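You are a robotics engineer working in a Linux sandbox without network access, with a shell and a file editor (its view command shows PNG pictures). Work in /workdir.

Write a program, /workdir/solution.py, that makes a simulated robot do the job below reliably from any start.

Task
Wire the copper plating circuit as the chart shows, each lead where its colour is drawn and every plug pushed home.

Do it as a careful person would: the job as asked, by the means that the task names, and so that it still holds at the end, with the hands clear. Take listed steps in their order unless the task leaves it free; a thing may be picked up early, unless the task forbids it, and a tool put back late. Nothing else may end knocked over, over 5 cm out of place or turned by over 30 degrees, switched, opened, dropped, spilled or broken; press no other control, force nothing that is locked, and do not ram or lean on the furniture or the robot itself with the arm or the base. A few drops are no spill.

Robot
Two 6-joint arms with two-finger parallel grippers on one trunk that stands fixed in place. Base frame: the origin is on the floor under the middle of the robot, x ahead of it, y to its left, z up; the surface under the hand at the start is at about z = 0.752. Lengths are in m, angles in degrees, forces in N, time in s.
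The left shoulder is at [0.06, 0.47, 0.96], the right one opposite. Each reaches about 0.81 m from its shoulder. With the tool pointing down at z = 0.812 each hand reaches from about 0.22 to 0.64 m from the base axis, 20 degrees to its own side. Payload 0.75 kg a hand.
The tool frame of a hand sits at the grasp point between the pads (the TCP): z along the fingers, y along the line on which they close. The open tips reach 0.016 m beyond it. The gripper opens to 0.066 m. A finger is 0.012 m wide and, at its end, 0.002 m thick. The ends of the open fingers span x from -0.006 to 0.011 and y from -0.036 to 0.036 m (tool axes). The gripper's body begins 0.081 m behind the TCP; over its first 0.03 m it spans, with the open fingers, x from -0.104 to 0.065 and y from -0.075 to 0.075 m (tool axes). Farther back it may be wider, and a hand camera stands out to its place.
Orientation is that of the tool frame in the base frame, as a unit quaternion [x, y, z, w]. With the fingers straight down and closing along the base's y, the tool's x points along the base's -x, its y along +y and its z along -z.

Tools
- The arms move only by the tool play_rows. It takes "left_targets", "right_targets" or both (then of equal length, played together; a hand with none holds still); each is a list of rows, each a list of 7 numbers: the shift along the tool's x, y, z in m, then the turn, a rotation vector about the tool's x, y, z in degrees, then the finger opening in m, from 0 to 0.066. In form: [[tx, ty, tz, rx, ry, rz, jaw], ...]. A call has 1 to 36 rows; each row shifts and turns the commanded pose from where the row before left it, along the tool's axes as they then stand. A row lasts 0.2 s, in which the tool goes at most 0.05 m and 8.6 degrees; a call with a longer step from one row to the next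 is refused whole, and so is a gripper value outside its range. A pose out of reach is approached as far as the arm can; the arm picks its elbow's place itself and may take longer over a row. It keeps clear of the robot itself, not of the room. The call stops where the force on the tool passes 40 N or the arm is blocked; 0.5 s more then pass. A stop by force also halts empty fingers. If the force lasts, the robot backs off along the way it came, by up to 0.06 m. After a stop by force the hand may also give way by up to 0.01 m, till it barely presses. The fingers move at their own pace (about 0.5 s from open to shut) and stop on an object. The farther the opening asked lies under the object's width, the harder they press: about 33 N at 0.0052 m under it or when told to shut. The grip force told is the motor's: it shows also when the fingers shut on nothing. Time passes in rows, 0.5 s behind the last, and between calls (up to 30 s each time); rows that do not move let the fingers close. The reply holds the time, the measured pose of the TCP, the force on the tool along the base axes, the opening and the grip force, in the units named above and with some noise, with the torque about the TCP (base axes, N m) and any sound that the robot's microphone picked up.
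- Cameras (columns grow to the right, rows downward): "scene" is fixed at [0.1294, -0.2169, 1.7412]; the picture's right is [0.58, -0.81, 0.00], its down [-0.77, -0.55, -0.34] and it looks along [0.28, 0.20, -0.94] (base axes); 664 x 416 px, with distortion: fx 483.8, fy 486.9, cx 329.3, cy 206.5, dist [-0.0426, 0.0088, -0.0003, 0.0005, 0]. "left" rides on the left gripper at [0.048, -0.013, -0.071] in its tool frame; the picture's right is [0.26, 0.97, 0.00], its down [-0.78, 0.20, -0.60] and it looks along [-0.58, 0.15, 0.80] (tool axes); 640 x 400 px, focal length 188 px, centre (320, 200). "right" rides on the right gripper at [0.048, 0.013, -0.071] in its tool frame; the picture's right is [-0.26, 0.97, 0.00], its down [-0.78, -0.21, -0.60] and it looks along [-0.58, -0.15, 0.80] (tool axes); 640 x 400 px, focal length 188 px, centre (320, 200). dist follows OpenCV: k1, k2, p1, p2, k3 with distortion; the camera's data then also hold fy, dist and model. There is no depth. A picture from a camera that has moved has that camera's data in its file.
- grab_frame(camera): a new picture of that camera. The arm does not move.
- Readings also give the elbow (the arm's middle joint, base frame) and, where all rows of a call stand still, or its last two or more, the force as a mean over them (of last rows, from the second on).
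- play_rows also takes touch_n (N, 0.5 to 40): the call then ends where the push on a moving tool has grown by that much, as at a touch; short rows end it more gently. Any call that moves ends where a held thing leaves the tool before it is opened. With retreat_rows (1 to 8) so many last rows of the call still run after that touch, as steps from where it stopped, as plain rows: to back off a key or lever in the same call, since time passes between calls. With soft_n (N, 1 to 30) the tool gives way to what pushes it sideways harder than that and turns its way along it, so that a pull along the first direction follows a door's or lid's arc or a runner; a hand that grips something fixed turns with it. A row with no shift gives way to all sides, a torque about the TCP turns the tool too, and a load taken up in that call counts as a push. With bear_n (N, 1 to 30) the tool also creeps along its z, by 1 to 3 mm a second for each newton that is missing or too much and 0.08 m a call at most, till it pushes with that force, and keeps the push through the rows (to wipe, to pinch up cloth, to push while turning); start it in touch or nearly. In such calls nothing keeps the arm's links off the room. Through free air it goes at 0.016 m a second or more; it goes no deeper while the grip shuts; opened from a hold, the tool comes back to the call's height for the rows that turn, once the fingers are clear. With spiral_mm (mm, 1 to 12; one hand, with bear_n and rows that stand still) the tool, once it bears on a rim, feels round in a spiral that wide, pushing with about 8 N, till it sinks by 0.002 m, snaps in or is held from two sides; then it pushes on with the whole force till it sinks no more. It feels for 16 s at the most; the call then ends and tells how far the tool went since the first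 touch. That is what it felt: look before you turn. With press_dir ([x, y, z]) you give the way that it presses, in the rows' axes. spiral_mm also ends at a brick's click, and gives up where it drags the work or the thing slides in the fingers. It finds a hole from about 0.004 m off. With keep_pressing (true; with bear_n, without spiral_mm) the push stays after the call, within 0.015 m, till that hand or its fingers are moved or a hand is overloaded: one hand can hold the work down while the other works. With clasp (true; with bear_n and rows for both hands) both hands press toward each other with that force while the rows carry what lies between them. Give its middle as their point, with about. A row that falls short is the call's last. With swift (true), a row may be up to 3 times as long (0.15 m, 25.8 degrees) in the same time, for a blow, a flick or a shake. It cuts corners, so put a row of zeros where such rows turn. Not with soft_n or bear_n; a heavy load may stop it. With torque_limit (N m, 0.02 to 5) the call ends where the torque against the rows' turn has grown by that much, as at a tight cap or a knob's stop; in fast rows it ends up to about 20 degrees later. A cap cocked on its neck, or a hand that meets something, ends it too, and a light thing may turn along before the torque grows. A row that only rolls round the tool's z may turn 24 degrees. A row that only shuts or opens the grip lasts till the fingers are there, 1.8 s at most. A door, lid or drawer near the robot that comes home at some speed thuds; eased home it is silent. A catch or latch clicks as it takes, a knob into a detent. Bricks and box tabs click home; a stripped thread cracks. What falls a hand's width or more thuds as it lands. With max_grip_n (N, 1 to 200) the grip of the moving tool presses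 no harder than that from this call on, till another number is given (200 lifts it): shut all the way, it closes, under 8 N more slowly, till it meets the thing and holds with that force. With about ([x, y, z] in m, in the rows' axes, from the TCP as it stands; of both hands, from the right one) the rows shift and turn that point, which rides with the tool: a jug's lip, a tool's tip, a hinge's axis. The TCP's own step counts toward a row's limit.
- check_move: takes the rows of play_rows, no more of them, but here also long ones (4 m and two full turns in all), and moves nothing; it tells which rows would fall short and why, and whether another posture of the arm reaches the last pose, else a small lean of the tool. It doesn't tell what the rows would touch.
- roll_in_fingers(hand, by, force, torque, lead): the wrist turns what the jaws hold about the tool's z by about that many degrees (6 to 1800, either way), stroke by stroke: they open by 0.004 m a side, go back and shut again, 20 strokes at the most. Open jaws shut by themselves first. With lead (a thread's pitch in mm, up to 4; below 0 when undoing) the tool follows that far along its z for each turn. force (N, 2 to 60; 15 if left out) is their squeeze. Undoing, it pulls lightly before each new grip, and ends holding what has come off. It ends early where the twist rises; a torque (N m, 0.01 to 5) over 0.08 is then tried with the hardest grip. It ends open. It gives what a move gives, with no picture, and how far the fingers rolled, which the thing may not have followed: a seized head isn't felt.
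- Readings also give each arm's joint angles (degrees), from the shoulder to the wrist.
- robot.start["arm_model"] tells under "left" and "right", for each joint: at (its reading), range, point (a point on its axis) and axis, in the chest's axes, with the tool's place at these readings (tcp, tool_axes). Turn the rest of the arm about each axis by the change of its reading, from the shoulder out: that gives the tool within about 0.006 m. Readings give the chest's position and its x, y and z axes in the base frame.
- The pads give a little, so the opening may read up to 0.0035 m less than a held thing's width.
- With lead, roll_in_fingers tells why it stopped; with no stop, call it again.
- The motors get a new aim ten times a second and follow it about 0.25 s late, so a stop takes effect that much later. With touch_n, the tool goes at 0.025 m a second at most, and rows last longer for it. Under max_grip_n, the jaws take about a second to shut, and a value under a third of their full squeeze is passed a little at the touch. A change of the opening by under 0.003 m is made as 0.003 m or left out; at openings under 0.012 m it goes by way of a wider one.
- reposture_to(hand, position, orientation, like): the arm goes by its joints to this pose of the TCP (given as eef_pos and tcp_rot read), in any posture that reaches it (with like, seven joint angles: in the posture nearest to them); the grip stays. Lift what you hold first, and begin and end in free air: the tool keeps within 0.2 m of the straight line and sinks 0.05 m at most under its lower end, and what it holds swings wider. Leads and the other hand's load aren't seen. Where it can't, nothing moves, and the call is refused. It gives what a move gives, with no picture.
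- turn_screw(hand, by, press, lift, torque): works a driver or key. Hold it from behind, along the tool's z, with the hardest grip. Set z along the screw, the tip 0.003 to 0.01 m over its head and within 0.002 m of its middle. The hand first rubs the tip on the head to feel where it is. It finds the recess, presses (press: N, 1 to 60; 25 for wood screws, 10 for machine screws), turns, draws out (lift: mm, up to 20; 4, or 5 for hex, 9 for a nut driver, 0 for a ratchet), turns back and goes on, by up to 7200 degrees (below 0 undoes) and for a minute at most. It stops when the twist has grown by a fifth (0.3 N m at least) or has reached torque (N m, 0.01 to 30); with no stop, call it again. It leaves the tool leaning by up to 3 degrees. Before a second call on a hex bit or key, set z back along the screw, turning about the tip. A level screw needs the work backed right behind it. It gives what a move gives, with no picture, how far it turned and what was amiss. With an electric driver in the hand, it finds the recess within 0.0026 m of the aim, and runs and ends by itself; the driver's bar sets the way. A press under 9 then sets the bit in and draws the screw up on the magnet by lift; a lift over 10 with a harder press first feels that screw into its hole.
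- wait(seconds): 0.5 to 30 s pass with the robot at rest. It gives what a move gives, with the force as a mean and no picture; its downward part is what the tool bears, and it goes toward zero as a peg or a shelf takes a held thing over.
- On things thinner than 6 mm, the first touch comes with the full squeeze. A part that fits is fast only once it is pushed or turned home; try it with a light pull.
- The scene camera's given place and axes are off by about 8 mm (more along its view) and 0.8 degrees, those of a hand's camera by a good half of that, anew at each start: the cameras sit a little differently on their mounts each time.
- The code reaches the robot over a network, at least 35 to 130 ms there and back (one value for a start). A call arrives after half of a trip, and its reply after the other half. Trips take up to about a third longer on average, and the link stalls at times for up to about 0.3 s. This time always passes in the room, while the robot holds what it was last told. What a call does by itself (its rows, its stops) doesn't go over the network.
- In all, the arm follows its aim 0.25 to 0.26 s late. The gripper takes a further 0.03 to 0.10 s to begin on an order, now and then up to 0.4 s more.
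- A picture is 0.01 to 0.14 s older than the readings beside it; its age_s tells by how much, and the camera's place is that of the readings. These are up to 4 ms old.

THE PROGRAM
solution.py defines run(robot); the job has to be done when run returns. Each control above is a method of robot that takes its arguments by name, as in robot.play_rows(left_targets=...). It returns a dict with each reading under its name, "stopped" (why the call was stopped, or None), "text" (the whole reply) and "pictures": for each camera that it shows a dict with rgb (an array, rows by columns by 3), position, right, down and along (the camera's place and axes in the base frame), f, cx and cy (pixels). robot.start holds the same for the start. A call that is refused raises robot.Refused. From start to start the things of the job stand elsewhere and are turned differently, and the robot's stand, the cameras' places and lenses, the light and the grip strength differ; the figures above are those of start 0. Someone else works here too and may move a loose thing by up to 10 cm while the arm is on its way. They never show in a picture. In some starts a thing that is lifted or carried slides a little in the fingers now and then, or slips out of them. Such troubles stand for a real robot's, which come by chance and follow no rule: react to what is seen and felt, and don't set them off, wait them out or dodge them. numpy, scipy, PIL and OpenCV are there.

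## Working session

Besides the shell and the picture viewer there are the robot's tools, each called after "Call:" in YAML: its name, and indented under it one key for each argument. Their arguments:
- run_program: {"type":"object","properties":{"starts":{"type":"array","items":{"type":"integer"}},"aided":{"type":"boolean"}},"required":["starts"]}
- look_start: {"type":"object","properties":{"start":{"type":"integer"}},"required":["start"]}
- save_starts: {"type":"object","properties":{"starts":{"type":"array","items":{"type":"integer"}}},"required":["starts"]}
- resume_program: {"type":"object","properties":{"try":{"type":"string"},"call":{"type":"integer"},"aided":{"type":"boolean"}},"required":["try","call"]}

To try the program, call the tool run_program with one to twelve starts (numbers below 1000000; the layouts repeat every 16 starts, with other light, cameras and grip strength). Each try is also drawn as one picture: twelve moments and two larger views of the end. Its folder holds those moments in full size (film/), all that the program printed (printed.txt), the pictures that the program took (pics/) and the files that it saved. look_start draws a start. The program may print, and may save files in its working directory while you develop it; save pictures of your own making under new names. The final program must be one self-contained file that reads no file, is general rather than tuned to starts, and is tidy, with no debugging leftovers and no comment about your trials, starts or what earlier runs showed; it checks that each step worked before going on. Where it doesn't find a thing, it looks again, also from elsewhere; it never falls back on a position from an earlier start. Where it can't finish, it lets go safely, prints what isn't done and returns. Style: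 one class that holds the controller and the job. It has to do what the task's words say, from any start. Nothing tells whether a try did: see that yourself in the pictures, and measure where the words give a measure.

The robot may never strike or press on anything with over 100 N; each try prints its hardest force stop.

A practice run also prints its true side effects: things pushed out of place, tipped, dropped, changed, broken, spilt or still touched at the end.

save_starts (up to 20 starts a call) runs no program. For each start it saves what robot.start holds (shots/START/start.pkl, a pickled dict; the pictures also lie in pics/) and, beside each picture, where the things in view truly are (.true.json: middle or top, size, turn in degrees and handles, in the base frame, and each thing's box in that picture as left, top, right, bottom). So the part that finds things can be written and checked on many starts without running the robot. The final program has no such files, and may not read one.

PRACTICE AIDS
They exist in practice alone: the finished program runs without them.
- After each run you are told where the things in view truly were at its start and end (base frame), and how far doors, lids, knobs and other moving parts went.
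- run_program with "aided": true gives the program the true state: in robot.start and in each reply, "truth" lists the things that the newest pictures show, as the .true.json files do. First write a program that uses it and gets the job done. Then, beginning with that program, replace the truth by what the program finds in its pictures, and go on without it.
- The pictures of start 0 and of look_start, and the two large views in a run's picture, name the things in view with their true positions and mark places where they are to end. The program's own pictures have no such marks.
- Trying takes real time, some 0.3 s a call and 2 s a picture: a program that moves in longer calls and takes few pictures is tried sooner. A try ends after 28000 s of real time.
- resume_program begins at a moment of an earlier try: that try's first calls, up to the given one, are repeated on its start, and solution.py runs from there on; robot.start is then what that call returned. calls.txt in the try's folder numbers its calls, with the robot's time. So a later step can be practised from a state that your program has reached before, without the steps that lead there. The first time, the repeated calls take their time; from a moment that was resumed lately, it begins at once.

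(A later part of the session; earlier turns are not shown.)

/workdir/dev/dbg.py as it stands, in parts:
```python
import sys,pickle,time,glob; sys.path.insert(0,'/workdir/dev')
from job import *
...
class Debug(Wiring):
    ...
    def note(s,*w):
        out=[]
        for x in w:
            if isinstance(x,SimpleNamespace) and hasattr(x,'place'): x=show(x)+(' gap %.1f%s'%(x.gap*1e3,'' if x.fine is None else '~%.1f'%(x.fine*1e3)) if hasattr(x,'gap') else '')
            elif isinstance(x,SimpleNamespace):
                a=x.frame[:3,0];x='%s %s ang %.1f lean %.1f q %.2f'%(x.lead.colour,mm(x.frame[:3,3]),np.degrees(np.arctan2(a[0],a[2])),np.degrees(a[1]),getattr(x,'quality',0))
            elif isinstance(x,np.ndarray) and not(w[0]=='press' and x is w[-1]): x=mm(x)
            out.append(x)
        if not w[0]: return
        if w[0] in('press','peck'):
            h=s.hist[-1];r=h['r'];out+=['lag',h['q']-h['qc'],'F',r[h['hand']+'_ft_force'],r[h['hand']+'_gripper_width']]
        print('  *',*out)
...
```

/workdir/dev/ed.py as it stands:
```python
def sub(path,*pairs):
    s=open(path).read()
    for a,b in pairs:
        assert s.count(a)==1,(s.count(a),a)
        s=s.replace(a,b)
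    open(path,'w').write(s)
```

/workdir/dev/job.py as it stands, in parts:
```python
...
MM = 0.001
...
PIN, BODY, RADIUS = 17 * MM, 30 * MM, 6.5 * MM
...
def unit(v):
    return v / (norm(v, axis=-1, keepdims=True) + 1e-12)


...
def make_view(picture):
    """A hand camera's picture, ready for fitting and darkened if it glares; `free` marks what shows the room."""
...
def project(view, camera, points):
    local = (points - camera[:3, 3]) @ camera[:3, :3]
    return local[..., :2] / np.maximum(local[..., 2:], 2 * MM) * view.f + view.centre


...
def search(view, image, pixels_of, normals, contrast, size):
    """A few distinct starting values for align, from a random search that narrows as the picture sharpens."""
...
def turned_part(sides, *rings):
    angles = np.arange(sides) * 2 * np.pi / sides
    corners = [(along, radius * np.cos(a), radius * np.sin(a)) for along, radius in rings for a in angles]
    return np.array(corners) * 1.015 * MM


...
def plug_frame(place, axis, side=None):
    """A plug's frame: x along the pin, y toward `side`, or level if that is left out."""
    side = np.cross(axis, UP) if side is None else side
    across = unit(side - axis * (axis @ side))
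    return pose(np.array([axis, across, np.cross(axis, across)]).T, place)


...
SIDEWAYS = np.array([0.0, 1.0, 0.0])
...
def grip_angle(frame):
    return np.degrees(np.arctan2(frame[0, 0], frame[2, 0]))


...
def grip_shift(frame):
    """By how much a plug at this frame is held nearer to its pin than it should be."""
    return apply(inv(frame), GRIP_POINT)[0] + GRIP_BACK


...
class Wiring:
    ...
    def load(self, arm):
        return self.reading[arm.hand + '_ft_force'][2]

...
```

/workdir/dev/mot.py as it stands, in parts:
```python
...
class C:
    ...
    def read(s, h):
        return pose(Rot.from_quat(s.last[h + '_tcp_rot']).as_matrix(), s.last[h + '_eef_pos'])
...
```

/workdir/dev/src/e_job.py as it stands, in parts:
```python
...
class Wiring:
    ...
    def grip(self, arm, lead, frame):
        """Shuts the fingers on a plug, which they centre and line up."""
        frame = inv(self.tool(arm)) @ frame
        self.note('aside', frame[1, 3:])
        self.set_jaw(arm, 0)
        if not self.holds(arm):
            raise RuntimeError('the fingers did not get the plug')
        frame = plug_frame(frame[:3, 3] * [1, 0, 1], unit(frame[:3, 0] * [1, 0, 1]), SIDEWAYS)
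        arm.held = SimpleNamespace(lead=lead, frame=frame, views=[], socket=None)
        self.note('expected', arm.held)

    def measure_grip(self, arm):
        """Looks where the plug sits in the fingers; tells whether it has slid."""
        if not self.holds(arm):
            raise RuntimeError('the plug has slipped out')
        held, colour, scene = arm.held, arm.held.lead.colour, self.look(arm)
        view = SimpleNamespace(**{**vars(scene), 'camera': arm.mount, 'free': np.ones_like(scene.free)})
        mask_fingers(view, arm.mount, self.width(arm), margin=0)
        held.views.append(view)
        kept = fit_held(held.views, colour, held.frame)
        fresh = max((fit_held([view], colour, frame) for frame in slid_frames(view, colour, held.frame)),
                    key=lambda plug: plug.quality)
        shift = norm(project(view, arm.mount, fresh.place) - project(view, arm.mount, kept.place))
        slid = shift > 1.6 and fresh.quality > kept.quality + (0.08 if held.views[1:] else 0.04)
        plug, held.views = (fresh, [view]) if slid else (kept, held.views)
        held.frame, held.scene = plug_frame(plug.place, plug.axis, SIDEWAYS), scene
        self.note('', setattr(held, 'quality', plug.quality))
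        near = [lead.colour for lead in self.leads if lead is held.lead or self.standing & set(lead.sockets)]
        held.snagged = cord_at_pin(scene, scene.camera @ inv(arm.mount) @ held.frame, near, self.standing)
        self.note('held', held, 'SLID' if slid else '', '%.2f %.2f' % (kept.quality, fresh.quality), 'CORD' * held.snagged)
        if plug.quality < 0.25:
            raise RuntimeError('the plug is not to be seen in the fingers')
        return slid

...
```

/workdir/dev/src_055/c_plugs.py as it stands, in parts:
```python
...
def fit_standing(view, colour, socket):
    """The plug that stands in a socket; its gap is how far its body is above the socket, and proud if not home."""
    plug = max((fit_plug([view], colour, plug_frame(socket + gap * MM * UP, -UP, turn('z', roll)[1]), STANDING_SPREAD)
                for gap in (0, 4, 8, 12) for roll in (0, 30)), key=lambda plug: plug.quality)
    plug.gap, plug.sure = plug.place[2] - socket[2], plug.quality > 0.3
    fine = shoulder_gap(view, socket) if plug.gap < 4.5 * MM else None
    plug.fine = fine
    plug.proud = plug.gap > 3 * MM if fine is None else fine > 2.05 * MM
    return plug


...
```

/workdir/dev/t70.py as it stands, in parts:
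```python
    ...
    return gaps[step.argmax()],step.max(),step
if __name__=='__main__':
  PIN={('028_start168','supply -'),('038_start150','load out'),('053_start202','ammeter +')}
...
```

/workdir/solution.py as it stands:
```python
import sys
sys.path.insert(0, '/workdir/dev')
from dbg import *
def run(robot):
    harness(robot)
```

View /workdir/view/a.png

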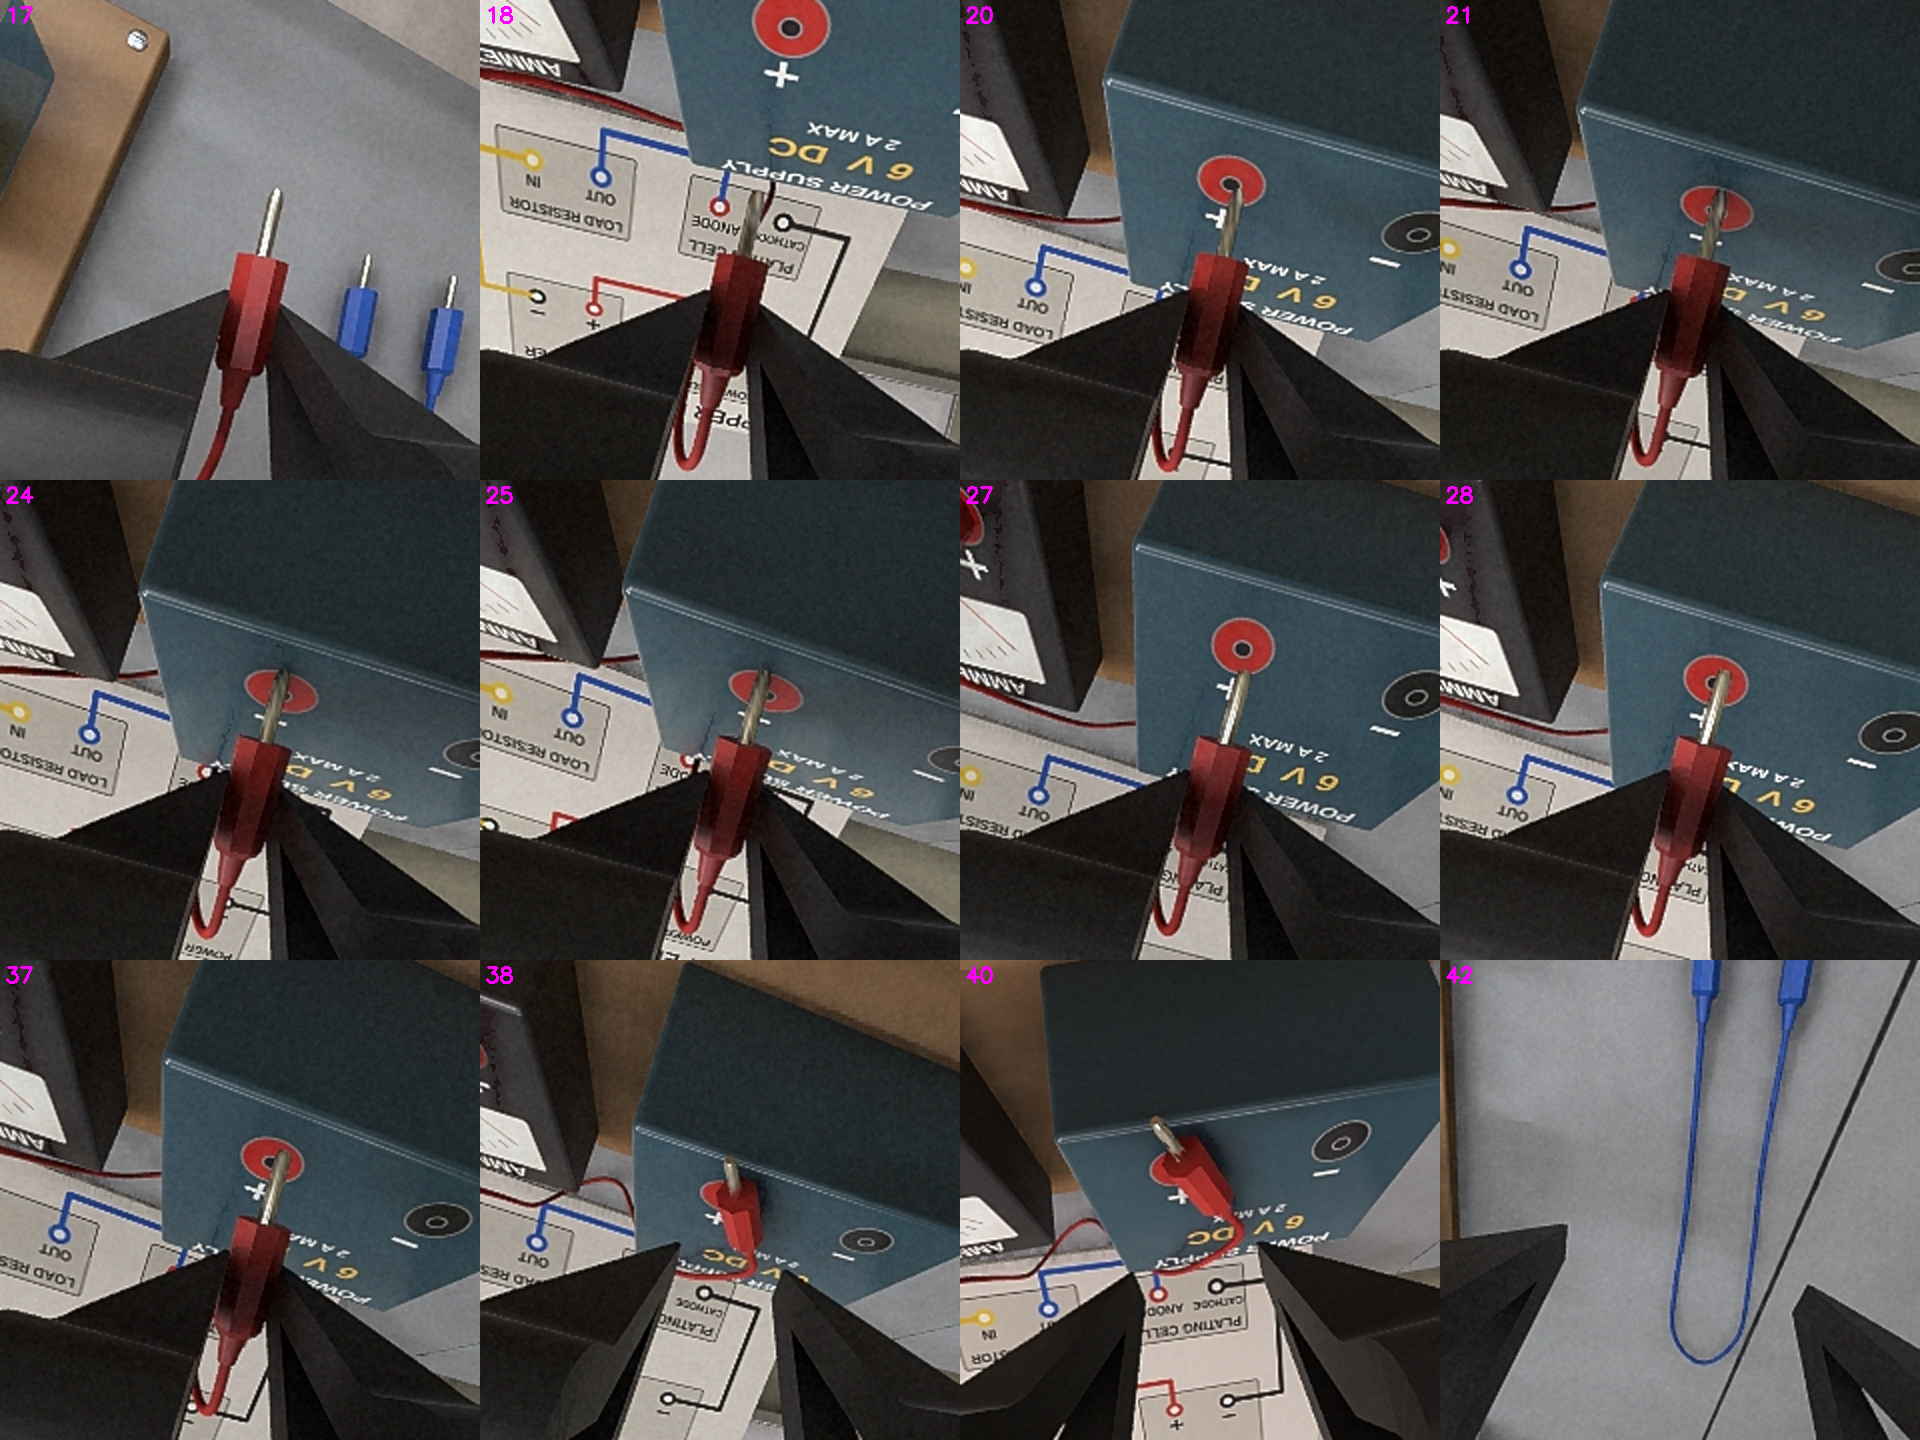

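```bash
cd /workdir; cat > dev/t71.py <<'EOF'
import sys,re,glob,pickle; sys.path.insert(0,'/workdir/dev')
from dbg import *
def parse(l):
    m=re.search(r'\[(.*?)\] ang ([\d.-]+) lean ([\d.-]+)',l);p=np.array(m[1].split(),float)*MM;a=np.radians(float(m[2]));y=np.radians(float(m[3]))
    return plug_frame(p,unit(np.array([np.sin(a),y,np.cos(a)])),SIDEWAYS)
out=[]
for f in sorted(glob.glob('/workdir/runs/0[3-6]*/log.txt')):
    L=open(f).read().split('\n')
    if not any('SLID' in l for l in L): continue
    try: V=pickle.load(open(f[:-7]+'views.pkl','rb'))
    except Exception: continue
    prev=None;pi=None;idx=None
    for n,l in enumerate(L):
        m=re.match(r'#\d+ look (\d+)',l)
        if m: idx=int(m[1])
        if '* expected' in l: prev=l;pi=None
        if '* held' in l:
            if 'SLID' in l and prev:
                nxt=[]
                for k in L[n+1:]:
                    if 'CHECKP' in k or 'expected' in k: break
                    if '* held' in k: nxt.append('h%.0f'%grip_angle(parse(k)))
                    if 'pecked' in k: nxt.append('p%.0f'%float(re.findall(r'-?\d+\.\d*',k)[2]))
                out.append(dict(run=f.split('/')[-2],i=idx,pi=pi,a=parse(prev),b=parse(l),l=l,nxt=nxt,v=V[idx],pv=V[pi] if pi is not None else None))
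            prev=l;pi=idx
pickle.dump(out,open('/workdir/dev/t71.pkl','wb'))
print(len(out))
EOF
python3 dev/t71.py; cat > dev/t72.py <<'EOF'
import sys,re,glob,pickle; sys.path.insert(0,'/workdir/dev')
from dbg import *
E=pickle.load(open('/workdir/dev/t71.pkl','rb'))
def marks(view,frame):
    cam=inv(frame)@view.camera
    d=unit(np.subtract(*project(view,cam,np.array([[PIN,0,0],[-BODY,0,0]]))))
    body=project(view,cam,turned_part(24,(0,6.5),(-28,6.5),(-30,4.7)))@d
    return np.array([project(view,cam,np.array([PIN,0,0]))@d,body.max(),body.min()])
if __name__=='__main__':
  for k,e in enumerate(E):
    v=make_view(e['v']['pic']);v.camera=e['v']['mount']
    print(k,e['run'],e['i'],'first' if e['pi'] is None else '     ',e['l'].split()[2][:3],'ang %.0f->%.0f'%(grip_angle(e['a']),grip_angle(e['b'])),'shift %.0f->%.0f'%(grip_shift(e['a'])*1e3,grip_shift(e['b'])*1e3),marks(v,e['b'])-marks(v,e['a']),re.search(r'SLID (.*)',e['l'])[1],' '.join(e['nxt'][:9]))
EOF
python3 dev/t72.py
```

```text
65
0 033_start168 30       yel ang 52->64 shift -1->-0 [ 6.1 -1.5 -3. ] 0.45 0.53  p1 h65 p1 h64 p1 h64 p-5
1 033_start169 119       bla ang 52->43 shift -2->-2 [-6.9 -2.  -3.8] 0.66 0.71  
2 033_start170 26 first red ang 53->52 shift -2->-7 [20.5 21.9 20.3] 0.46 0.70  h53 h53 h53 p2 h53 p-4
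3 033_start170 66 first blu ang 89->84 shift -1->-3 [ 4.1  1.3 -0.4] 0.49 0.59  
4 033_start170 74 first blu ang 52->49 shift 0->-4 [10.2 13.  11.5] 0.35 0.61  h51 h50 h50 p0 h50 p-5
5 034_start179 91 first bla ang 53->50 shift -3->-10 [5.5 8.3 5.5] 0.39 0.73  h50 h50 h51 p-1 h51
6 034_start183 88       blu ang 46->34 shift -2->-1 [-1.1  5.6  4.7] 0.34 0.43  p2 h35 h34 p1 h33 h32
7 039_start188 24 first red ang 53->54 shift 13->17 [17.3 15.9 16.2] 0.29 0.61  
8 039_start188 108 first bla ang 53->69 shift -7->-14 [-17.9 -26.5 -28.9] 0.18 0.55  
9 039_start189 26 first red ang 53->68 shift -2->-2 [29.  19.2 17.9] 0.56 0.62  h66 h66 h66 p-5
10 039_start190 74 first blu ang 53->62 shift 1->-2 [9.3 4.5 4. ] 0.49 0.60  h63 h63 h62 p0 h63 p-8
11 039_start191 97 first bla ang 52->71 shift 6->4 [23.8 14.5 15.1] 0.52 0.57  
12 039_start191 123 first bla ang 52->61 shift 6->6 [14.1  8.9  8.1] 0.54 0.58  h60 h60 h61 p-5
13 039_start192 71 first bla ang 73->59 shift 1->0 [ 4.  11.3  3.9] 0.56 0.72  h59 h59 h59 p-6
14 039_start193 26 first red ang 53->64 shift -7->-14 [39.2 31.5 29.1] 0.41 0.57  
15 039_start193 28 first red ang 53->86 shift -10->-16 [101.7  72.7  67.9] 0.13 0.42  
16 039_start193 37 first red ang 53->62 shift -3->-9 [32.  25.8 23.8] 0.42 0.54  h60 h56 h53 p-5
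17 039_start193 76 first blu ang 92->88 shift 2->-2 [ 4.7 -0.9 -5.7] 0.41 0.54  
18 039_start193 78 first blu ang 53->68 shift -3->-11 [48.5 37.4 33.5] 0.28 0.46  
19 039_start193 80 first blu ang 53->69 shift -7->-14 [60.9 49.3 47. ] 0.30 0.47  
20 039_start193 82 first blu ang 53->71 shift -8->-15 [54.1 42.1 42.3] 0.34 0.44  
21 039_start193 89 first blu ang 53->67 shift -4->-10 [41.4 31.  27. ] 0.31 0.47  
22 039_start193 91 first blu ang 53->66 shift -5->-13 [52.5 43.5 41.3] 0.29 0.49  
23 039_start193 93 first blu ang 53->59 shift -6->-13 [49.  46.3 43.7] 0.29 0.56  
24 039_start194 15 first red ang 68->54 shift 1->2 [-16.2  -8.7 -10.5] 0.42 0.51  h54 h58 h59 p-5
25 039_start194 26 first yel ang 52->70 shift -4->-10 [ 4.9 -4.4 -4.2] 0.45 0.53  
26 039_start194 28 first yel ang 53->57 shift -3->-13 [23.6 22.  19.8] 0.34 0.67  
27 039_start194 30 first yel ang 53->62 shift -1->-11 [8.7 5.5 4.9] 0.25 0.59  h59 h56 h55 p1 h56 p0 h58 p-1 h58
28 039_start194 38       yel ang 56->38 shift -11->-11 [-11.   -1.2  -0.7] 0.40 0.48  h39 h38 h35 p-1 h36 p-2 h34 p-2 h34
29 039_start194 117 first bla ang 53->54 shift -4->-12 [-3.3 -2.4 -3.3] 0.35 0.74  
30 039_start197 80 first bla ang 53->51 shift -2->-8 [7.  9.2 6. ] 0.41 0.74  h53 h52 h53 p-6
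31 040_start193 6 first blu ang 53->72 shift 2->-12 [75.2 60.4 52.8] 0.11 0.47  
32 040_start193 8 first blu ang 53->68 shift 2->-14 [81.7 70.9 64. ] 0.10 0.46  
33 040_start193 10 first blu ang 53->55 shift 3->-13 [50.5 51.2 43.9] 0.11 0.64  
34 041_start194 15 first yel ang 53->56 shift 0->-0 [10.1  6.8  3.4] 0.50 0.55  h58 h57 h57 p-5
35 042_start191 6       bla ang 58->48 shift -2->-2 [-4.3  1.7  1.2] 0.58 0.67  h50 p-0 h51 p-0 h53 p-0 h52 p-0 h53
36 042_start191 13       bla ang 54->63 shift -2->-2 [ 3.1 -2.1 -2.3] 0.56 0.61  h62 h62 p-6
37 044_start188 6 first red ang 53->57 shift 2->11 [-16.1 -20.  -20. ] 0.16 0.53  
38 044_start188 8 first red ang 53->65 shift 1->17 [ 2.6 -4.5 -4.4] 0.08 0.32  
39 044_start188 10 first red ang 52->75 shift 3->16 [16.3 12.3 15.8] 0.06 0.18  
40 045_start193 6 first red ang 53->65 shift -0->-2 [31.3 21.4 16.7] 0.43 0.62  
41 046_start193 5 first blu ang 53->74 shift -2->-3 [35.7 18.8 18.7] 0.35 0.56  
42 046_start193 7 first blu ang 53->67 shift -4->-10 [51.8 39.1 32. ] 0.20 0.51  
43 048_start193 5 first red ang 53->66 shift -2->-3 [23.9 13.6 11.6] 0.52 0.63  
44 049_start193 6 first blu ang 53->67 shift -4->-11 [43.5 33.8 31.8] 0.28 0.46  
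45 050_start188 6 first red ang 53->51 shift 3->-2 [14.6 16.1 15.2] 0.35 0.54  
46 051_start193 6 first red ang 53->71 shift -8->-14 [67.3 53.  49. ] 0.32 0.53  
47 053_start168 26       yel ang 53->57 shift -0->-3 [6.8 5.  4.7] 0.43 0.57  h56 p-8
48 053_start190 96 first blu ang 53->54 shift -2->-9 [19.1 19.7 19.7] 0.31 0.60  h54 h54 h53 p-5
49 053_start194 26 first yel ang 53->52 shift 3->-2 [10.3 11.2  9.9] 0.44 0.65  h54 h54 h53 p-5
50 053_start202 39 first yel ang 65->50 shift -1->-2 [15.9 23.6 20.9] 0.46 0.61  h49 h49 h49 p-5
51 060_start202 37 first red ang 54->58 shift -3->-11 [33.3 32.  31.9] 0.34 0.59  
52 060_start202 39 first red ang 54->74 shift -6->-14 [58.9 46.9 44.2] 0.32 0.64  
53 060_start202 41 first red ang 53->57 shift -2->11 [-22.9 -26.5 -26.2] 0.08 0.54  
54 063_start202 7 first red ang 53->66 shift -8->-13 [41.9 34.5 33.7] 0.39 0.63  
55 064_start212 18       red ang 56->39 shift -0->1 [-8.1  1.  -0.1] 0.43 0.49  h39 h44 p-2 h48 p-2 h48 p-2 h48 p-2
56 064_start212 25       red ang 50->30 shift 0->2 [-31.1 -20.5 -19.7] 0.42 0.48  h30 h34 h35 h36 h37 h37 h36 h38 h39
57 064_start214 84 first blu ang 53->53 shift 0->-12 [25.3 26.7 23.8] 0.22 0.60  
58 064_start215 61 first bla ang 69->57 shift -0->-2 [ 5.5 11.9  7.7] 0.51 0.67  h59 h58 h58 p-5
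59 064_start217 7       red ang 53->42 shift 0->1 [-6.2  1.1 -0.7] 0.46 0.50  h42 h41 p1 h41 p-0 h53 p-5
60 064_start217 11       red ang 41->53 shift 1->0 [13.6  5.3  5.8] 0.45 0.53  p-5
61 064_start218 25 first red ang 53->62 shift 2->-9 [54.7 48.1 41.6] 0.19 0.66  h62 h63 h64 p-5
62 064_start218 86 first blu ang 53->64 shift 1->-16 [70.5 62.8 53.6] 0.10 0.61  
63 064_start218 88 first blu ang 53->52 shift 0->-13 [10.5 13.2  9.1] 0.16 0.59  
64 064_start221 97 first blu ang 53->54 shift -0->-8 [16.5 17.5 18.5] 0.30 0.53  h57 h58 h58 h58 h58 h58 h58 h59 h58
```

```bash
cd /workdir; cat > dev/t72.py <<'EOF'
import sys,re,glob,pickle; sys.path.insert(0,'/workdir/dev')
from dbg import *
E=pickle.load(open('/workdir/dev/t71.pkl','rb'))
def marks(view,frame,d):
    cam=inv(frame)@view.camera
    body=project(view,cam,turned_part(24,(0,6.5),(-28,6.5),(-30,4.7)))@d
    return np.array([project(view,cam,np.array([PIN,0,0]))@d,body.max(),body.min()])
def dr(view,frame): return unit(np.subtract(*project(view,inv(frame)@view.camera,np.array([[PIN,0,0],[-BODY,0,0]]))))
if __name__=='__main__':
  ims=[]
  for k,e in enumerate(E):
    v=make_view(e['v']['pic']);v.camera=e['v']['mount'];d=dr(v,e['a']);m=marks(v,e['b'],d)-marks(v,e['a'],d)
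    if e['pi'] is None and np.abs(m[1:]).max()>8: continue
    print(k,e['run'],e['i'],'first' if e['pi'] is None else '     ',e['l'].split()[2][:3],'ang %.0f->%.0f'%(grip_angle(e['a']),grip_angle(e['b'])),'shift %.0f->%.0f'%(grip_shift(e['a'])*1e3,grip_shift(e['b'])*1e3),m,re.search(r'SLID (.*)',e['l'])[1],' '.join(e['nxt'][:9]))
    if e['pi'] is not None:
        for w in (e['pv'],e['v']):
            im=cv2.resize(w['pic']['rgb'][85:245,290:350],None,fx=2.6,fy=2.6,interpolation=cv2.INTER_CUBIC);cv2.putText(im,str(k),(5,22),0,.7,(255,0,255),2);ims.append(im)
  n=12
  while len(ims)%n: ims.append(ims[0]*0)
  cv2.imwrite('/workdir/view/a.png',np.vstack([np.hstack(ims[i:i+n]) for i in range(0,len(ims),n)])[:,:,::-1])
EOF
python3 dev/t72.py
```

```text
0 033_start168 30       yel ang 52->64 shift -1->-0 [ 6.9 -0.7 -2.3] 0.45 0.53  p1 h65 p1 h64 p1 h64 p-5
1 033_start169 119       bla ang 52->43 shift -2->-2 [-4.7  0.1 -1.6] 0.66 0.71  
3 033_start170 66 first blu ang 89->84 shift -1->-3 [6.2 3.5 1.7] 0.49 0.59  
6 034_start183 88       blu ang 46->34 shift -2->-1 [-7.8 -1.1 -2. ] 0.34 0.43  p2 h35 h34 p1 h33 h32
9 039_start189 26 first red ang 53->68 shift -2->-2 [10.1  0.5 -0.8] 0.56 0.62  h66 h66 h66 p-5
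10 039_start190 74 first blu ang 53->62 shift 1->-2 [11.6  6.8  6.3] 0.49 0.60  h63 h63 h62 p0 h63 p-8
11 039_start191 97 first bla ang 52->71 shift 6->4 [11.   2.   2.3] 0.52 0.57  
12 039_start191 123 first bla ang 52->61 shift 6->6 [ 5.1 -0.1 -0.9] 0.54 0.58  h60 h60 h61 p-5
17 039_start193 76 first blu ang 92->88 shift 2->-2 [11.5  5.9  1.2] 0.41 0.54  
24 039_start194 15 first red ang 68->54 shift 1->2 [-4.9  2.6  0.6] 0.42 0.51  h54 h58 h59 p-5
28 039_start194 38       yel ang 56->38 shift -11->-11 [-12.3  -2.5  -2. ] 0.40 0.48  h39 h38 h35 p-1 h36 p-2 h34 p-2 h34
34 041_start194 15 first yel ang 53->56 shift 0->-0 [7.7 4.4 1. ] 0.50 0.55  h58 h57 h57 p-5
35 042_start191 6       bla ang 58->48 shift -2->-2 [-4.8  1.2  0.7] 0.58 0.67  h50 p-0 h51 p-0 h53 p-0 h52 p-0 h53
36 042_start191 13       bla ang 54->63 shift -2->-2 [ 4.3 -0.9 -1.1] 0.56 0.61  h62 h62 p-6
40 045_start193 6 first red ang 53->65 shift -0->-2 [15.6  5.8  1. ] 0.43 0.62  
41 046_start193 5 first blu ang 53->74 shift -2->-3 [11.8 -4.3 -5. ] 0.35 0.56  
43 048_start193 5 first red ang 53->66 shift -2->-3 [12.9  2.7  0.6] 0.52 0.63  
47 053_start168 26       yel ang 53->57 shift -0->-3 [7.4 5.6 5.3] 0.43 0.57  h56 p-8
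50 053_start202 39 first yel ang 65->50 shift -1->-2 [-0.4  7.5  4.2] 0.46 0.61  h49 h49 h49 p-5
55 064_start212 18       red ang 56->39 shift -0->1 [-9.2 -0.1 -1.3] 0.43 0.49  h39 h44 p-2 h48 p-2 h48 p-2 h48 p-2
56 064_start212 25       red ang 50->30 shift 0->2 [-13.9  -3.1  -2.4] 0.42 0.48  h30 h34 h35 h36 h37 h37 h36 h38 h39
58 064_start215 61 first bla ang 69->57 shift -0->-2 [0.7 7.2 2.9] 0.51 0.67  h59 h58 h58 p-5
59 064_start217 7       red ang 53->42 shift 0->1 [-6.5  0.8 -1.1] 0.46 0.50  h42 h41 p1 h41 p-0 h53 p-5
60 064_start217 11       red ang 41->53 shift 1->0 [8.9 0.6 1. ] 0.45 0.53  p-5
```

View /workdir/view/a.png

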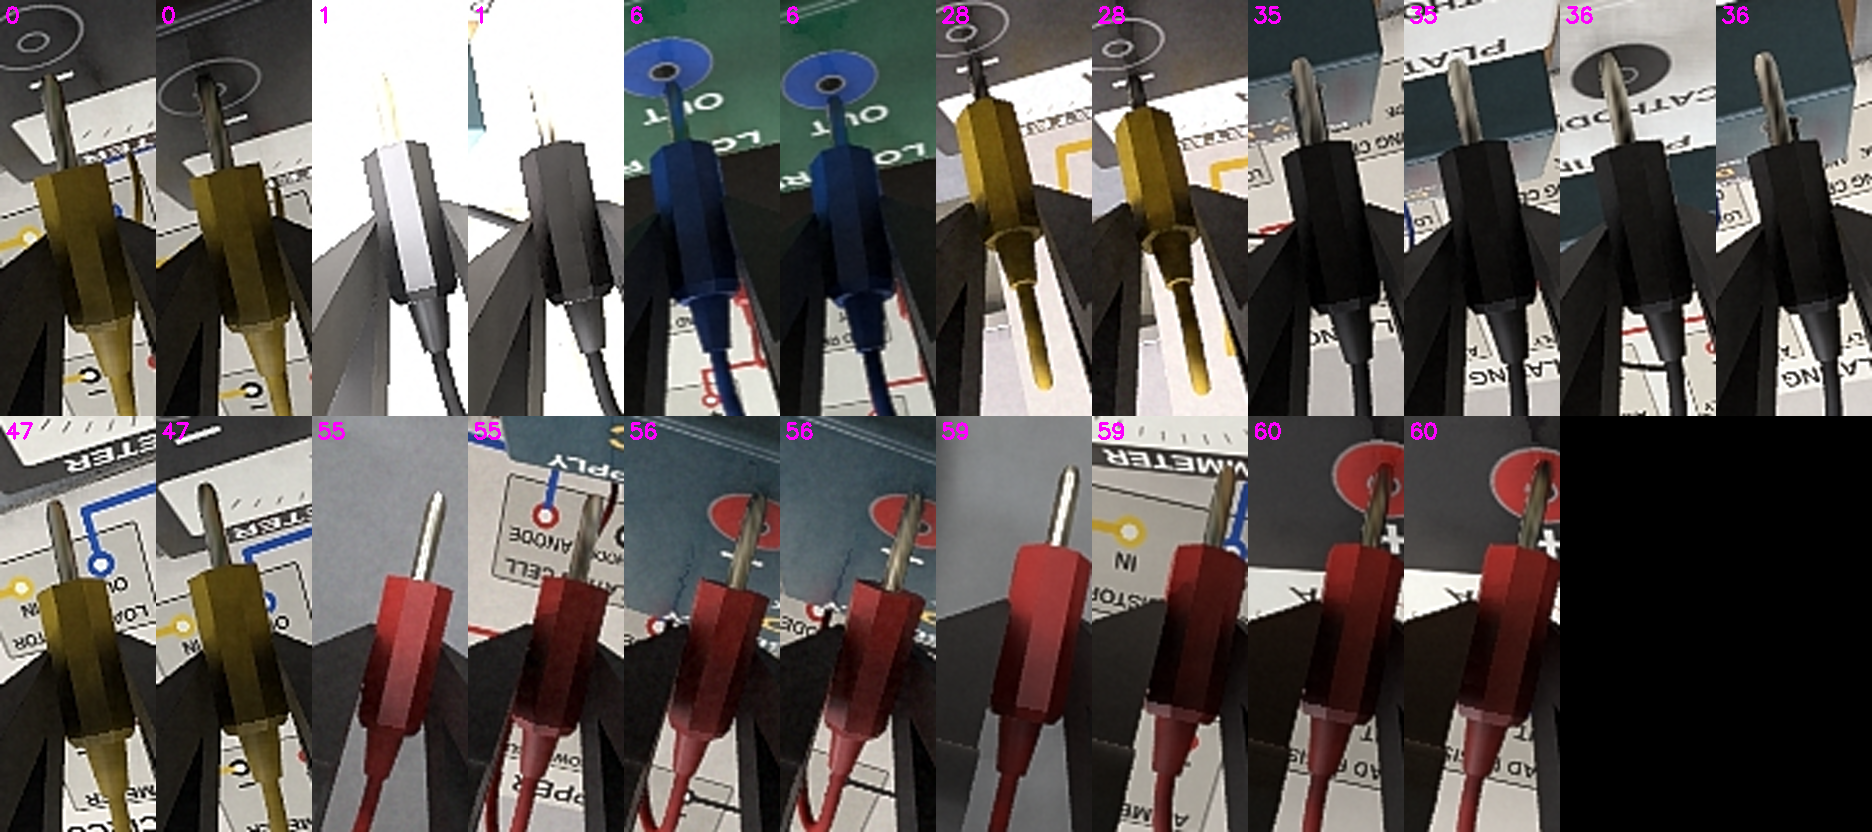

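```bash
cd /workdir; cat > /tmp/e2.py <<'EOF'
import sys; sys.path.insert(0,'/workdir/dev')
from ed import sub
sub('/workdir/dev/src/e_job.py',
("views=[], socket=None)\n","views=[], scene=None, socket=None)\n"),
('''        """Looks where the plug sits in the fingers; tells whether it has slid."""
''','''        """Looks where the plug sits in the fingers; tells whether it has slid.

        A turn between the pads hardly changes the outline, so once the grip is known it needs stronger evidence.
        """
'''),
('''        slid = shift > 1.6 and fresh.quality > kept.quality + (0.08 if held.views[1:] else 0.04)
''','''        doubt = 0.06 + 0.004 * abs(grip_angle(fresh.frame) - grip_angle(kept.frame)) if held.scene else 0.04
        slid = shift > 1.6 and fresh.quality > kept.quality + doubt
'''))
sub('/workdir/dev/src/c_plugs.py',
("    plug.fine = fine\n",""),
('"""The plug that stands in a socket; its gap is how far its body is above the socket, and proud if not home."""','"""The plug that stands in a socket, with the gap under its body and whether it stands proud, that is not home."""'))
sub('/workdir/dev/dbg.py',("'' if x.fine is None else '~%.1f'%(x.fine*1e3)","'P'*bool(x.proud)"))
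EOF
python3 /tmp/e2.py; sh dev/build.sh; cat dev/final.sh; sh dev/final.sh; wc dev/final.py; python3 -m pyflakes dev/final.py 2>&1 | head; cat dev/src/b_vision.py; tail -12 dev/final.py
```

```text
cd /workdir/dev; sh build.sh; grep -v "^ *self\.note(" job.py > final.py; printf '\n\ndef run(robot):\n    Wiring(robot).wire()\n' >> final.py; python3 -c "import final"; awk 'length>120{print FILENAME": "FNR": "length}' final.py | wc -l
0
 1491 10084 78849 dev/final.py
python3.13: No module named pyflakes

# ---------------------------------------------------------------- pictures and edge fitting

# Brightness, red against green, yellow against blue.
OPPONENT = np.array([[0.35, 0.35, 0.35], [1.0, -1.0, 0.0], [0.5, 0.5, -1.0]], np.float32)


def blurred(image, sigma):
    return cv2.GaussianBlur(image, (0, 0), sigma).reshape(image.shape)


def make_view(picture):
    """A hand camera's picture, ready for fitting and darkened if it glares; `free` marks what shows the room."""
    rgb = picture['rgb'].astype(np.float32)
    glare = int((rgb.min(2) > 250).mean() > 0.25)
    rgb = 255 * (rgb / 255) ** (1 + 1.7 * glare)
    free = np.zeros(rgb.shape[:2], np.uint8)
    free[3:-3, 3:-3] = 1
    return SimpleNamespace(rgb=rgb, image=blurred(rgb @ OPPONENT.T, 0.6), free=free, glare=glare, f=picture['f'],
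                           centre=np.array([picture['cx'], picture['cy']]) - 0.5, camera=np.eye(4))


def project(view, camera, points):
    local = (points - camera[:3, 3]) @ camera[:3, :3]
    return local[..., :2] / np.maximum(local[..., 2:], 2 * MM) * view.f + view.centre


def project_many(view, camera, twists, points):
    """The points as seen from the camera after each of the twists."""
    local = (points - camera[:3, 3]) @ camera[:3, :3]
    local = (local[None] - twists[:, None, :3]) @ Rotation.from_rotvec(twists[:, 3:]).as_matrix()
    return project(view, np.eye(4), local)


def project_edges(view, camera, points, tangents):
    """Pixels and unit normals of edge points."""
    pixels = project(view, camera, points)
    return pixels, unit(project(view, camera, points + tangents * 1e-4) - pixels)[:, ::-1] * [1, -1]


def rays(view, camera, pixels):
    return np.concatenate([(pixels - view.centre) / view.f, np.ones(pixels.shape[:-1] + (1,))], -1) @ camera[:3, :3].T


def sample(image, pixels, mode=cv2.INTER_LINEAR):
    flat = np.clip(pixels, -50, 2000).astype(np.float32).reshape(-1, 2)
    grid = np.concatenate([flat, np.zeros((1024 - len(flat) % 1024, 2), np.float32)]).reshape(-1, 1024, 2)
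    values = cv2.remap(image, grid, None, mode).reshape((-1,) + image.shape[2:])
    return values[:len(flat)].reshape(pixels.shape[:-1] + image.shape[2:])


def is_free(view, pixels):
    return sample(view.free, pixels, cv2.INTER_NEAREST) > 0


def mask_fingers(view, mount, width, margin=3):
    hidden = np.zeros_like(view.free)
    for side in (-1, 1):
        for part in ('ABCPHFM', 'FMNOQGHI', 'HIJKPR'):
            corners = np.clip(project(view, mount, finger_points(part, width, side)), -3000, 3000)
            cv2.fillConvexPoly(hidden, cv2.convexHull(np.round(corners).astype(np.int32)), 1)
    hidden[-40:] = 1
    view.free[cv2.dilate(hidden, np.ones((2 * margin + 1,) * 2, np.uint8)) > 0] = 0


def edge_response(step, contrast):
    """How strongly a step in colour agrees with the expected one."""
    return np.maximum((step * unit(contrast)).sum(-1), 0) ** 3 / ((step * step).sum(-1) + 1e-6)


def find_edges(view, image, pixels, normals, contrast, reach):
    """Offset along each normal to the best nearby edge, and a weight that is zero where there is none."""
    offsets = np.arange(-reach - 1.5, reach + 1.51, 0.5)
    line = pixels[:, None] + normals[:, None] * offsets[:, None]
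    beside = 0.7 * normals[:, None, ::-1] * [1, -1]
    profile = (sample(image, line + beside) + sample(image, line - beside)) / 2
    response = edge_response(profile[:, 4:] - profile[:, :-4], contrast[:, None]) * is_free(view, line[:, 2:-2])
    before, here, after, offsets = response[:, :-2], response[:, 1:-1], response[:, 2:], offsets[3:-3]
    strength = here / (here + 0.15 * norm(contrast, axis=1)[:, None] + 3)
    strength *= (here >= before) & (here > after) & (before > 0) & (after > 0) & (strength > 0.3)
    best = np.arange(len(pixels)), (strength * np.exp(-0.5 * (offsets / reach) ** 2)).argmax(1)
    vertex = (after[best] - before[best]) / np.maximum(2 * here[best] - before[best] - after[best], 1e-6)
    return offsets[best[1]] + 0.25 * np.clip(vertex, -1, 1), strength[best]


def align(parts, v, reaches, noise):
    """Fits parameters v, which have a standard normal prior, so that outlines lie on edges.

    Each part is (view, image, outline, contrast), where outline(v) gives pixels and normals. Returns v, how well each
    point sits on an edge, and the covariance of v.
    """
    steps = np.eye(len(v)) * 1e-3
    for reach in reaches:
        found = []
        for view, image, outline, contrast in parts:
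            pixels, normals = outline(v)
            slopes = np.stack([((outline(v + step)[0] - pixels) * normals).sum(1) * 1e3 for step in steps], 1)
            found.append((*find_edges(view, image, pixels, normals, contrast, reach), slopes))
        offsets, strength, slopes = map(np.concatenate, zip(*found))
        change, scale = np.zeros(len(v)), max(reach / 3, 0.5)
        for _ in range(4):
            weights = strength / (1 + ((offsets - slopes @ change) / scale) ** 2) ** 2 / (2 * noise * scale) ** 2
            covariance = inv(slopes.T @ (slopes * weights[:, None]) + np.eye(len(v)))
            change = covariance @ (slopes.T @ (weights * offsets) - v)
        v = v + change
    return v, strength * np.exp(-0.5 * ((offsets - slopes @ change) / 0.7) ** 2), covariance


def search(view, image, pixels_of, normals, contrast, size):
    """A few distinct starting values for align, from a random search that narrows as the picture sharpens."""
    random = np.random.default_rng(0)
    trials = np.r_[np.zeros((1, size)), random.normal(size=(1500, size))]
    for blur, scatter in ((5, 0.35), (3.5, 0.2), (2, 0)):
        soft, pixels = blurred(image, 0.7 * blur), pixels_of(trials)
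        step = sample(soft, pixels + normals * blur) - sample(soft, pixels - normals * blur)
        response = edge_response(step, contrast)
        score = np.where(is_free(view, pixels), response / (response + 0.3 * norm(contrast, axis=1) + 3), 0.2).mean(1)
        trials = trials[np.argsort(0.002 * (trials ** 2).sum(1) - score)]
        if scatter:
            trials = np.r_[trials[:25], np.repeat(trials[:25], 20, 0) + random.normal(size=(500, size)) * scatter]
    starts = []
    for v in trials[:60]:
        if len(starts) < 4 and all(norm(v - other) > 0.7 for other in starts):
            starts.append(v)
    return starts


def fit_mount(view, hand, width):
    """The camera's true place on the hand, from the outline of the fingers: pose, its spread and the fit's quality."""
    points, tangents = [], []
    for side in (-1, 1):
        for edge, first, last, count in (('MA', 0.3, 0.93, 14), ('AB', 0.3, 0.7, 4), ('BC', 0.06, 0.93, 30)):
            a, b = finger_points(edge, width, side)
            points += [a + (b - a) * share for share in np.linspace(first, last, count)]
            tangents += [unit(a - b) * side] * count
    points, tangents, contrast = np.array(points), np.array(tangents), np.full((len(points), 1), 100.0)
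    mount, spread, image = nominal_mount(hand), np.diag([0.005] * 3 + [0.006] * 3), view.image[..., :1].copy()
    part = (view, image, lambda v: project_edges(view, mount @ twist(spread @ v), points, tangents), contrast)
    starts = search(view, image, lambda trials: project_many(view, mount, trials @ spread.T, points),
                    part[2](np.zeros(6))[1], contrast, 6)
    v, fit, covariance = max((align([part], v, (6, 4, 3, 2, 2), 1.0) for v in starts), key=lambda f: f[1].sum())
    return mount @ twist(spread @ v), spread @ np.linalg.cholesky(covariance), fit.mean()


# ---------------------------------------------------------------- the board in a picture

def cast(eye, directions):
    """Depth and colour of the bare board and table along rays."""
    directions = np.where(np.abs(directions) < 1e-9, 1e-9, directions)
    depth = np.where(directions[:, 2] < 0, -eye[2] / directions[:, 2], 9.0)
    colour = np.tile(np.array(PAINT['table'][0], float), (len(directions), 1))
    for name, block in BLOCKS.items():
        crossings = (block[:, None] - eye) / directions
        near = crossings.min(0)
        entry = near.max(1)
        hit = (entry < crossings.max(0).min(1)) & (entry > 0) & (entry < depth)
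        depth[hit] = entry[hit]
        colour[hit] = np.where(near[hit].argmax(1)[:, None] == 2, *PAINT[name])
    points = eye + directions * depth[:, None]
    for name, place in SOCKETS.items():
        colour[norm(points - place, axis=1) < SOCKET_RADIUS] = COLOURS[SOCKET_COLOURS[name]]
    return depth, colour


def board_edges():
    """Points and tangents along the edges of the blocks and round the sockets."""
    points, tangents = [], []
    for name, (low, high) in BLOCKS.items():
        corners = [(low[0], low[1]), (high[0], low[1]), (high[0], high[1]), (low[0], high[1])]
        for a, b in zip(corners, corners[1:] + corners[:1]) if name != 'tank' else ():
            lines = [((*a, high[2]), (*b, high[2]), 5 * MM)]
            if name != 'dial':
                lines += [((*a, low[2]), (*b, low[2]), 10 * MM), ((*a, low[2]), (*a, high[2]), 7 * MM)]
            for first, last, gap in lines:
                span = np.subtract(last, first)
                count = int(norm(span) / gap)
                points += [first + span * share for share in (np.arange(count) + 1) / (count + 1)]
                tangents += [unit(span)] * count
    for place in SOCKETS.values():
        for angle in np.arange(32) * np.pi / 16:
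            points.append(place + SOCKET_RADIUS * np.array([np.cos(angle), np.sin(angle), 0]))
            tangents.append([-np.sin(angle), np.cos(angle), 0])
    return np.array(points), np.array(tangents)


EDGE_POINTS, EDGE_TANGENTS = board_edges()


def visible_edges(view, camera):
    """The board's edge points that this camera should see, with the step in colour across each."""
    pixels, normals = project_edges(view, camera, EDGE_POINTS, EDGE_TANGENTS)
    eye = camera[:3, 3]
    depth = (EDGE_POINTS - eye) @ camera[:3, 2]
    seen = np.flatnonzero((depth > 0.02) & is_free(view, pixels))
    seen = seen[np.sort(np.unique(np.round(pixels[seen] / 2.5), axis=0, return_index=True)[1])]
    seen = seen[cast(eye, rays(view, camera, pixels[seen]))[0] > depth[seen] - 2 * MM]
    a, b, c, d = (cast(eye, rays(view, camera, pixels[seen] + normals[seen] * by))[1] for by in (-1.5, -0.3, 0.3, 1.5))
    contrast = (c - b) @ OPPONENT.T
    clear = (norm(contrast, axis=1) > 22) & (a == b).all(1) & (c == d).all(1)
    return EDGE_POINTS[seen[clear]], EDGE_TANGENTS[seen[clear]], contrast[clear]


def fit_board(view, camera, spread):
    """Corrects a camera pose, whose twist has the given spread, by the board's edges; None if too few are in view."""
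    points, tangents, contrast = visible_edges(view, camera)
    if len(points) < 60:
        return None
    some = slice(None, None, len(points) // 220 + 1)
    starts = search(view, view.image, lambda trials: project_many(view, camera, 1.3 * trials @ spread.T, points[some]),
                    project_edges(view, camera, points[some], tangents[some])[1], contrast[some], 6)
    fits = []
    for v in [np.zeros(6)] + [1.3 * start for start in starts]:
        for reaches in ((7, 5, 4), (3, 2, 2)):
            points, tangents, contrast = visible_edges(view, camera @ twist(spread @ v))
            if len(points) < 60:
                break
            part = (view, view.image,
                    lambda u: project_edges(view, camera @ twist(spread @ u), points, tangents), contrast)
            v, fit, covariance = align([part], v, reaches, 1.5)
        else:
            fits.append(SimpleNamespace(twist=spread @ v, covariance=spread @ covariance @ spread.T, quality=fit.mean(),
                                        surprise=v @ v, score=fit.sum() - 0.2 * len(fit) - v @ v))
    return max(fits, key=lambda f: f.score, default=None)


def find_rings(view, socket):
    """The middle, in a socket's plane, of the rings that are seen round its hole; the socket's place if none are."""
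    angles, radii = np.arange(32) * np.pi / 16, np.r_[1.2:4.3:0.4, 8.2:11.1:0.4] * MM
    rings, middle = radii[:, None, None] * np.c_[np.cos(angles), np.sin(angles), 0 * angles], socket
    for reach, step in ((7, 0.5), (0.6, 0.1)):
        middles = middle + np.mgrid[-reach:reach + 0.01:step, -reach:reach + 0.01:step, :1].reshape(3, -1).T * MM
        profiles = sample(view.image, project(view, view.camera, middles[:, None, None] + rings))
        steps = np.delete(profiles[:, 2:] - profiles[:, :-2], [6, 7], 1)
        scores = ((steps / (norm(steps, axis=3, keepdims=True) + 15)).mean(2) ** 2).sum(2).mean(1)
        middle = middles[scores.argmax()]
    return middle if scores.max() > 0.05 else socket

            for arm in self.arms[::-1]:
                self.attempt(self.inspect, arm, f'{arm.hand} arm')
            if not any(map(self.unfinished, self.leads)):
                break
        for arm in self.arms:
            self.attempt(self.park, arm, f'{arm.hand} arm')
        missing = [name for name in SOCKETS if name not in self.home]
        print('Not done, no plug is home in: ' + ', '.join(missing) if missing else 'All eight plugs are home.')


def run(robot):
    Wiring(robot).wire()
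```

```bash
cd /workdir; cat > /tmp/chk.py <<'EOF'
import ast,re,collections
src=open('/workdir/dev/final.py').read();t=ast.parse(src)
names=collections.Counter(n.id for n in ast.walk(t) if isinstance(n,ast.Name) and isinstance(n.ctx,ast.Load))
attrs=collections.Counter(n.attr for n in ast.walk(t) if isinstance(n,ast.Attribute) and isinstance(n.ctx,ast.Load))
for n in t.body:
    if isinstance(n,ast.FunctionDef) and not names[n.name]: print('unused fn',n.name)
    if isinstance(n,ast.Assign):
        for x in ast.walk(n.targets[0]):
            if isinstance(x,ast.Name) and not names[x.id]: print('unused const',x.id)
    if isinstance(n,ast.ClassDef):
        for f in n.body:
            if isinstance(f,ast.FunctionDef) and not attrs[f.name]: print('unused method',f.name)
for f in ast.walk(t):
    if isinstance(f,ast.FunctionDef):
        loads={n.id for n in ast.walk(f) if isinstance(n,ast.Name) and isinstance(n.ctx,ast.Load)}
        st={n.id for n in ast.walk(f) if isinstance(n,ast.Name) and isinstance(n.ctx,ast.Store)}|{a.arg for a in f.args.args}
        if st-loads-{'_','self'}: print(f.name,'unused',st-loads-{'_','self'})
stores={n.attr for n in ast.walk(t) if isinstance(n,ast.Attribute) and isinstance(n.ctx,ast.Store)}|{k.arg for n in ast.walk(t) if isinstance(n,ast.Call) and getattr(n.func,'id','')=='SimpleNamespace' for k in n.keywords if k.arg}
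print('unread attrs',[s for s in stores if not attrs[s]])
import builtins
defined={n.id for n in ast.walk(t) if isinstance(n,ast.Name) and isinstance(n.ctx,ast.Store)}|{n.name for n in ast.walk(t) if isinstance(n,(ast.FunctionDef,ast.ClassDef,ast.ExceptHandler))}|{a.arg for n in ast.walk(t) if isinstance(n,ast.arguments) for a in n.args+([n.vararg] if n.vararg else [])+n.kwonlyargs}|{a.asname or a.name for n in ast.walk(t) if isinstance(n,(ast.Import,ast.ImportFrom)) for a in n.names}
print('undefined',[n for n in names if n not in defined and not hasattr(builtins,n)])
EOF
python3 /tmp/chk.py; grep -n "note\|open(\|print(\|truth" dev/final.py; cp dev/final.py solution.py; cp dev/final.py dev/final_065.py; rm -rf dev/src_065; cp -r dev/src dev/src_065
```

```text
unused method __init__
unused fn run
unread attrs []
undefined []
1428:            print(f'{name}: {trouble}')
1487:        print('Not done, no plug is home in: ' + ', '.join(missing) if missing else 'All eight plugs are home.')
```

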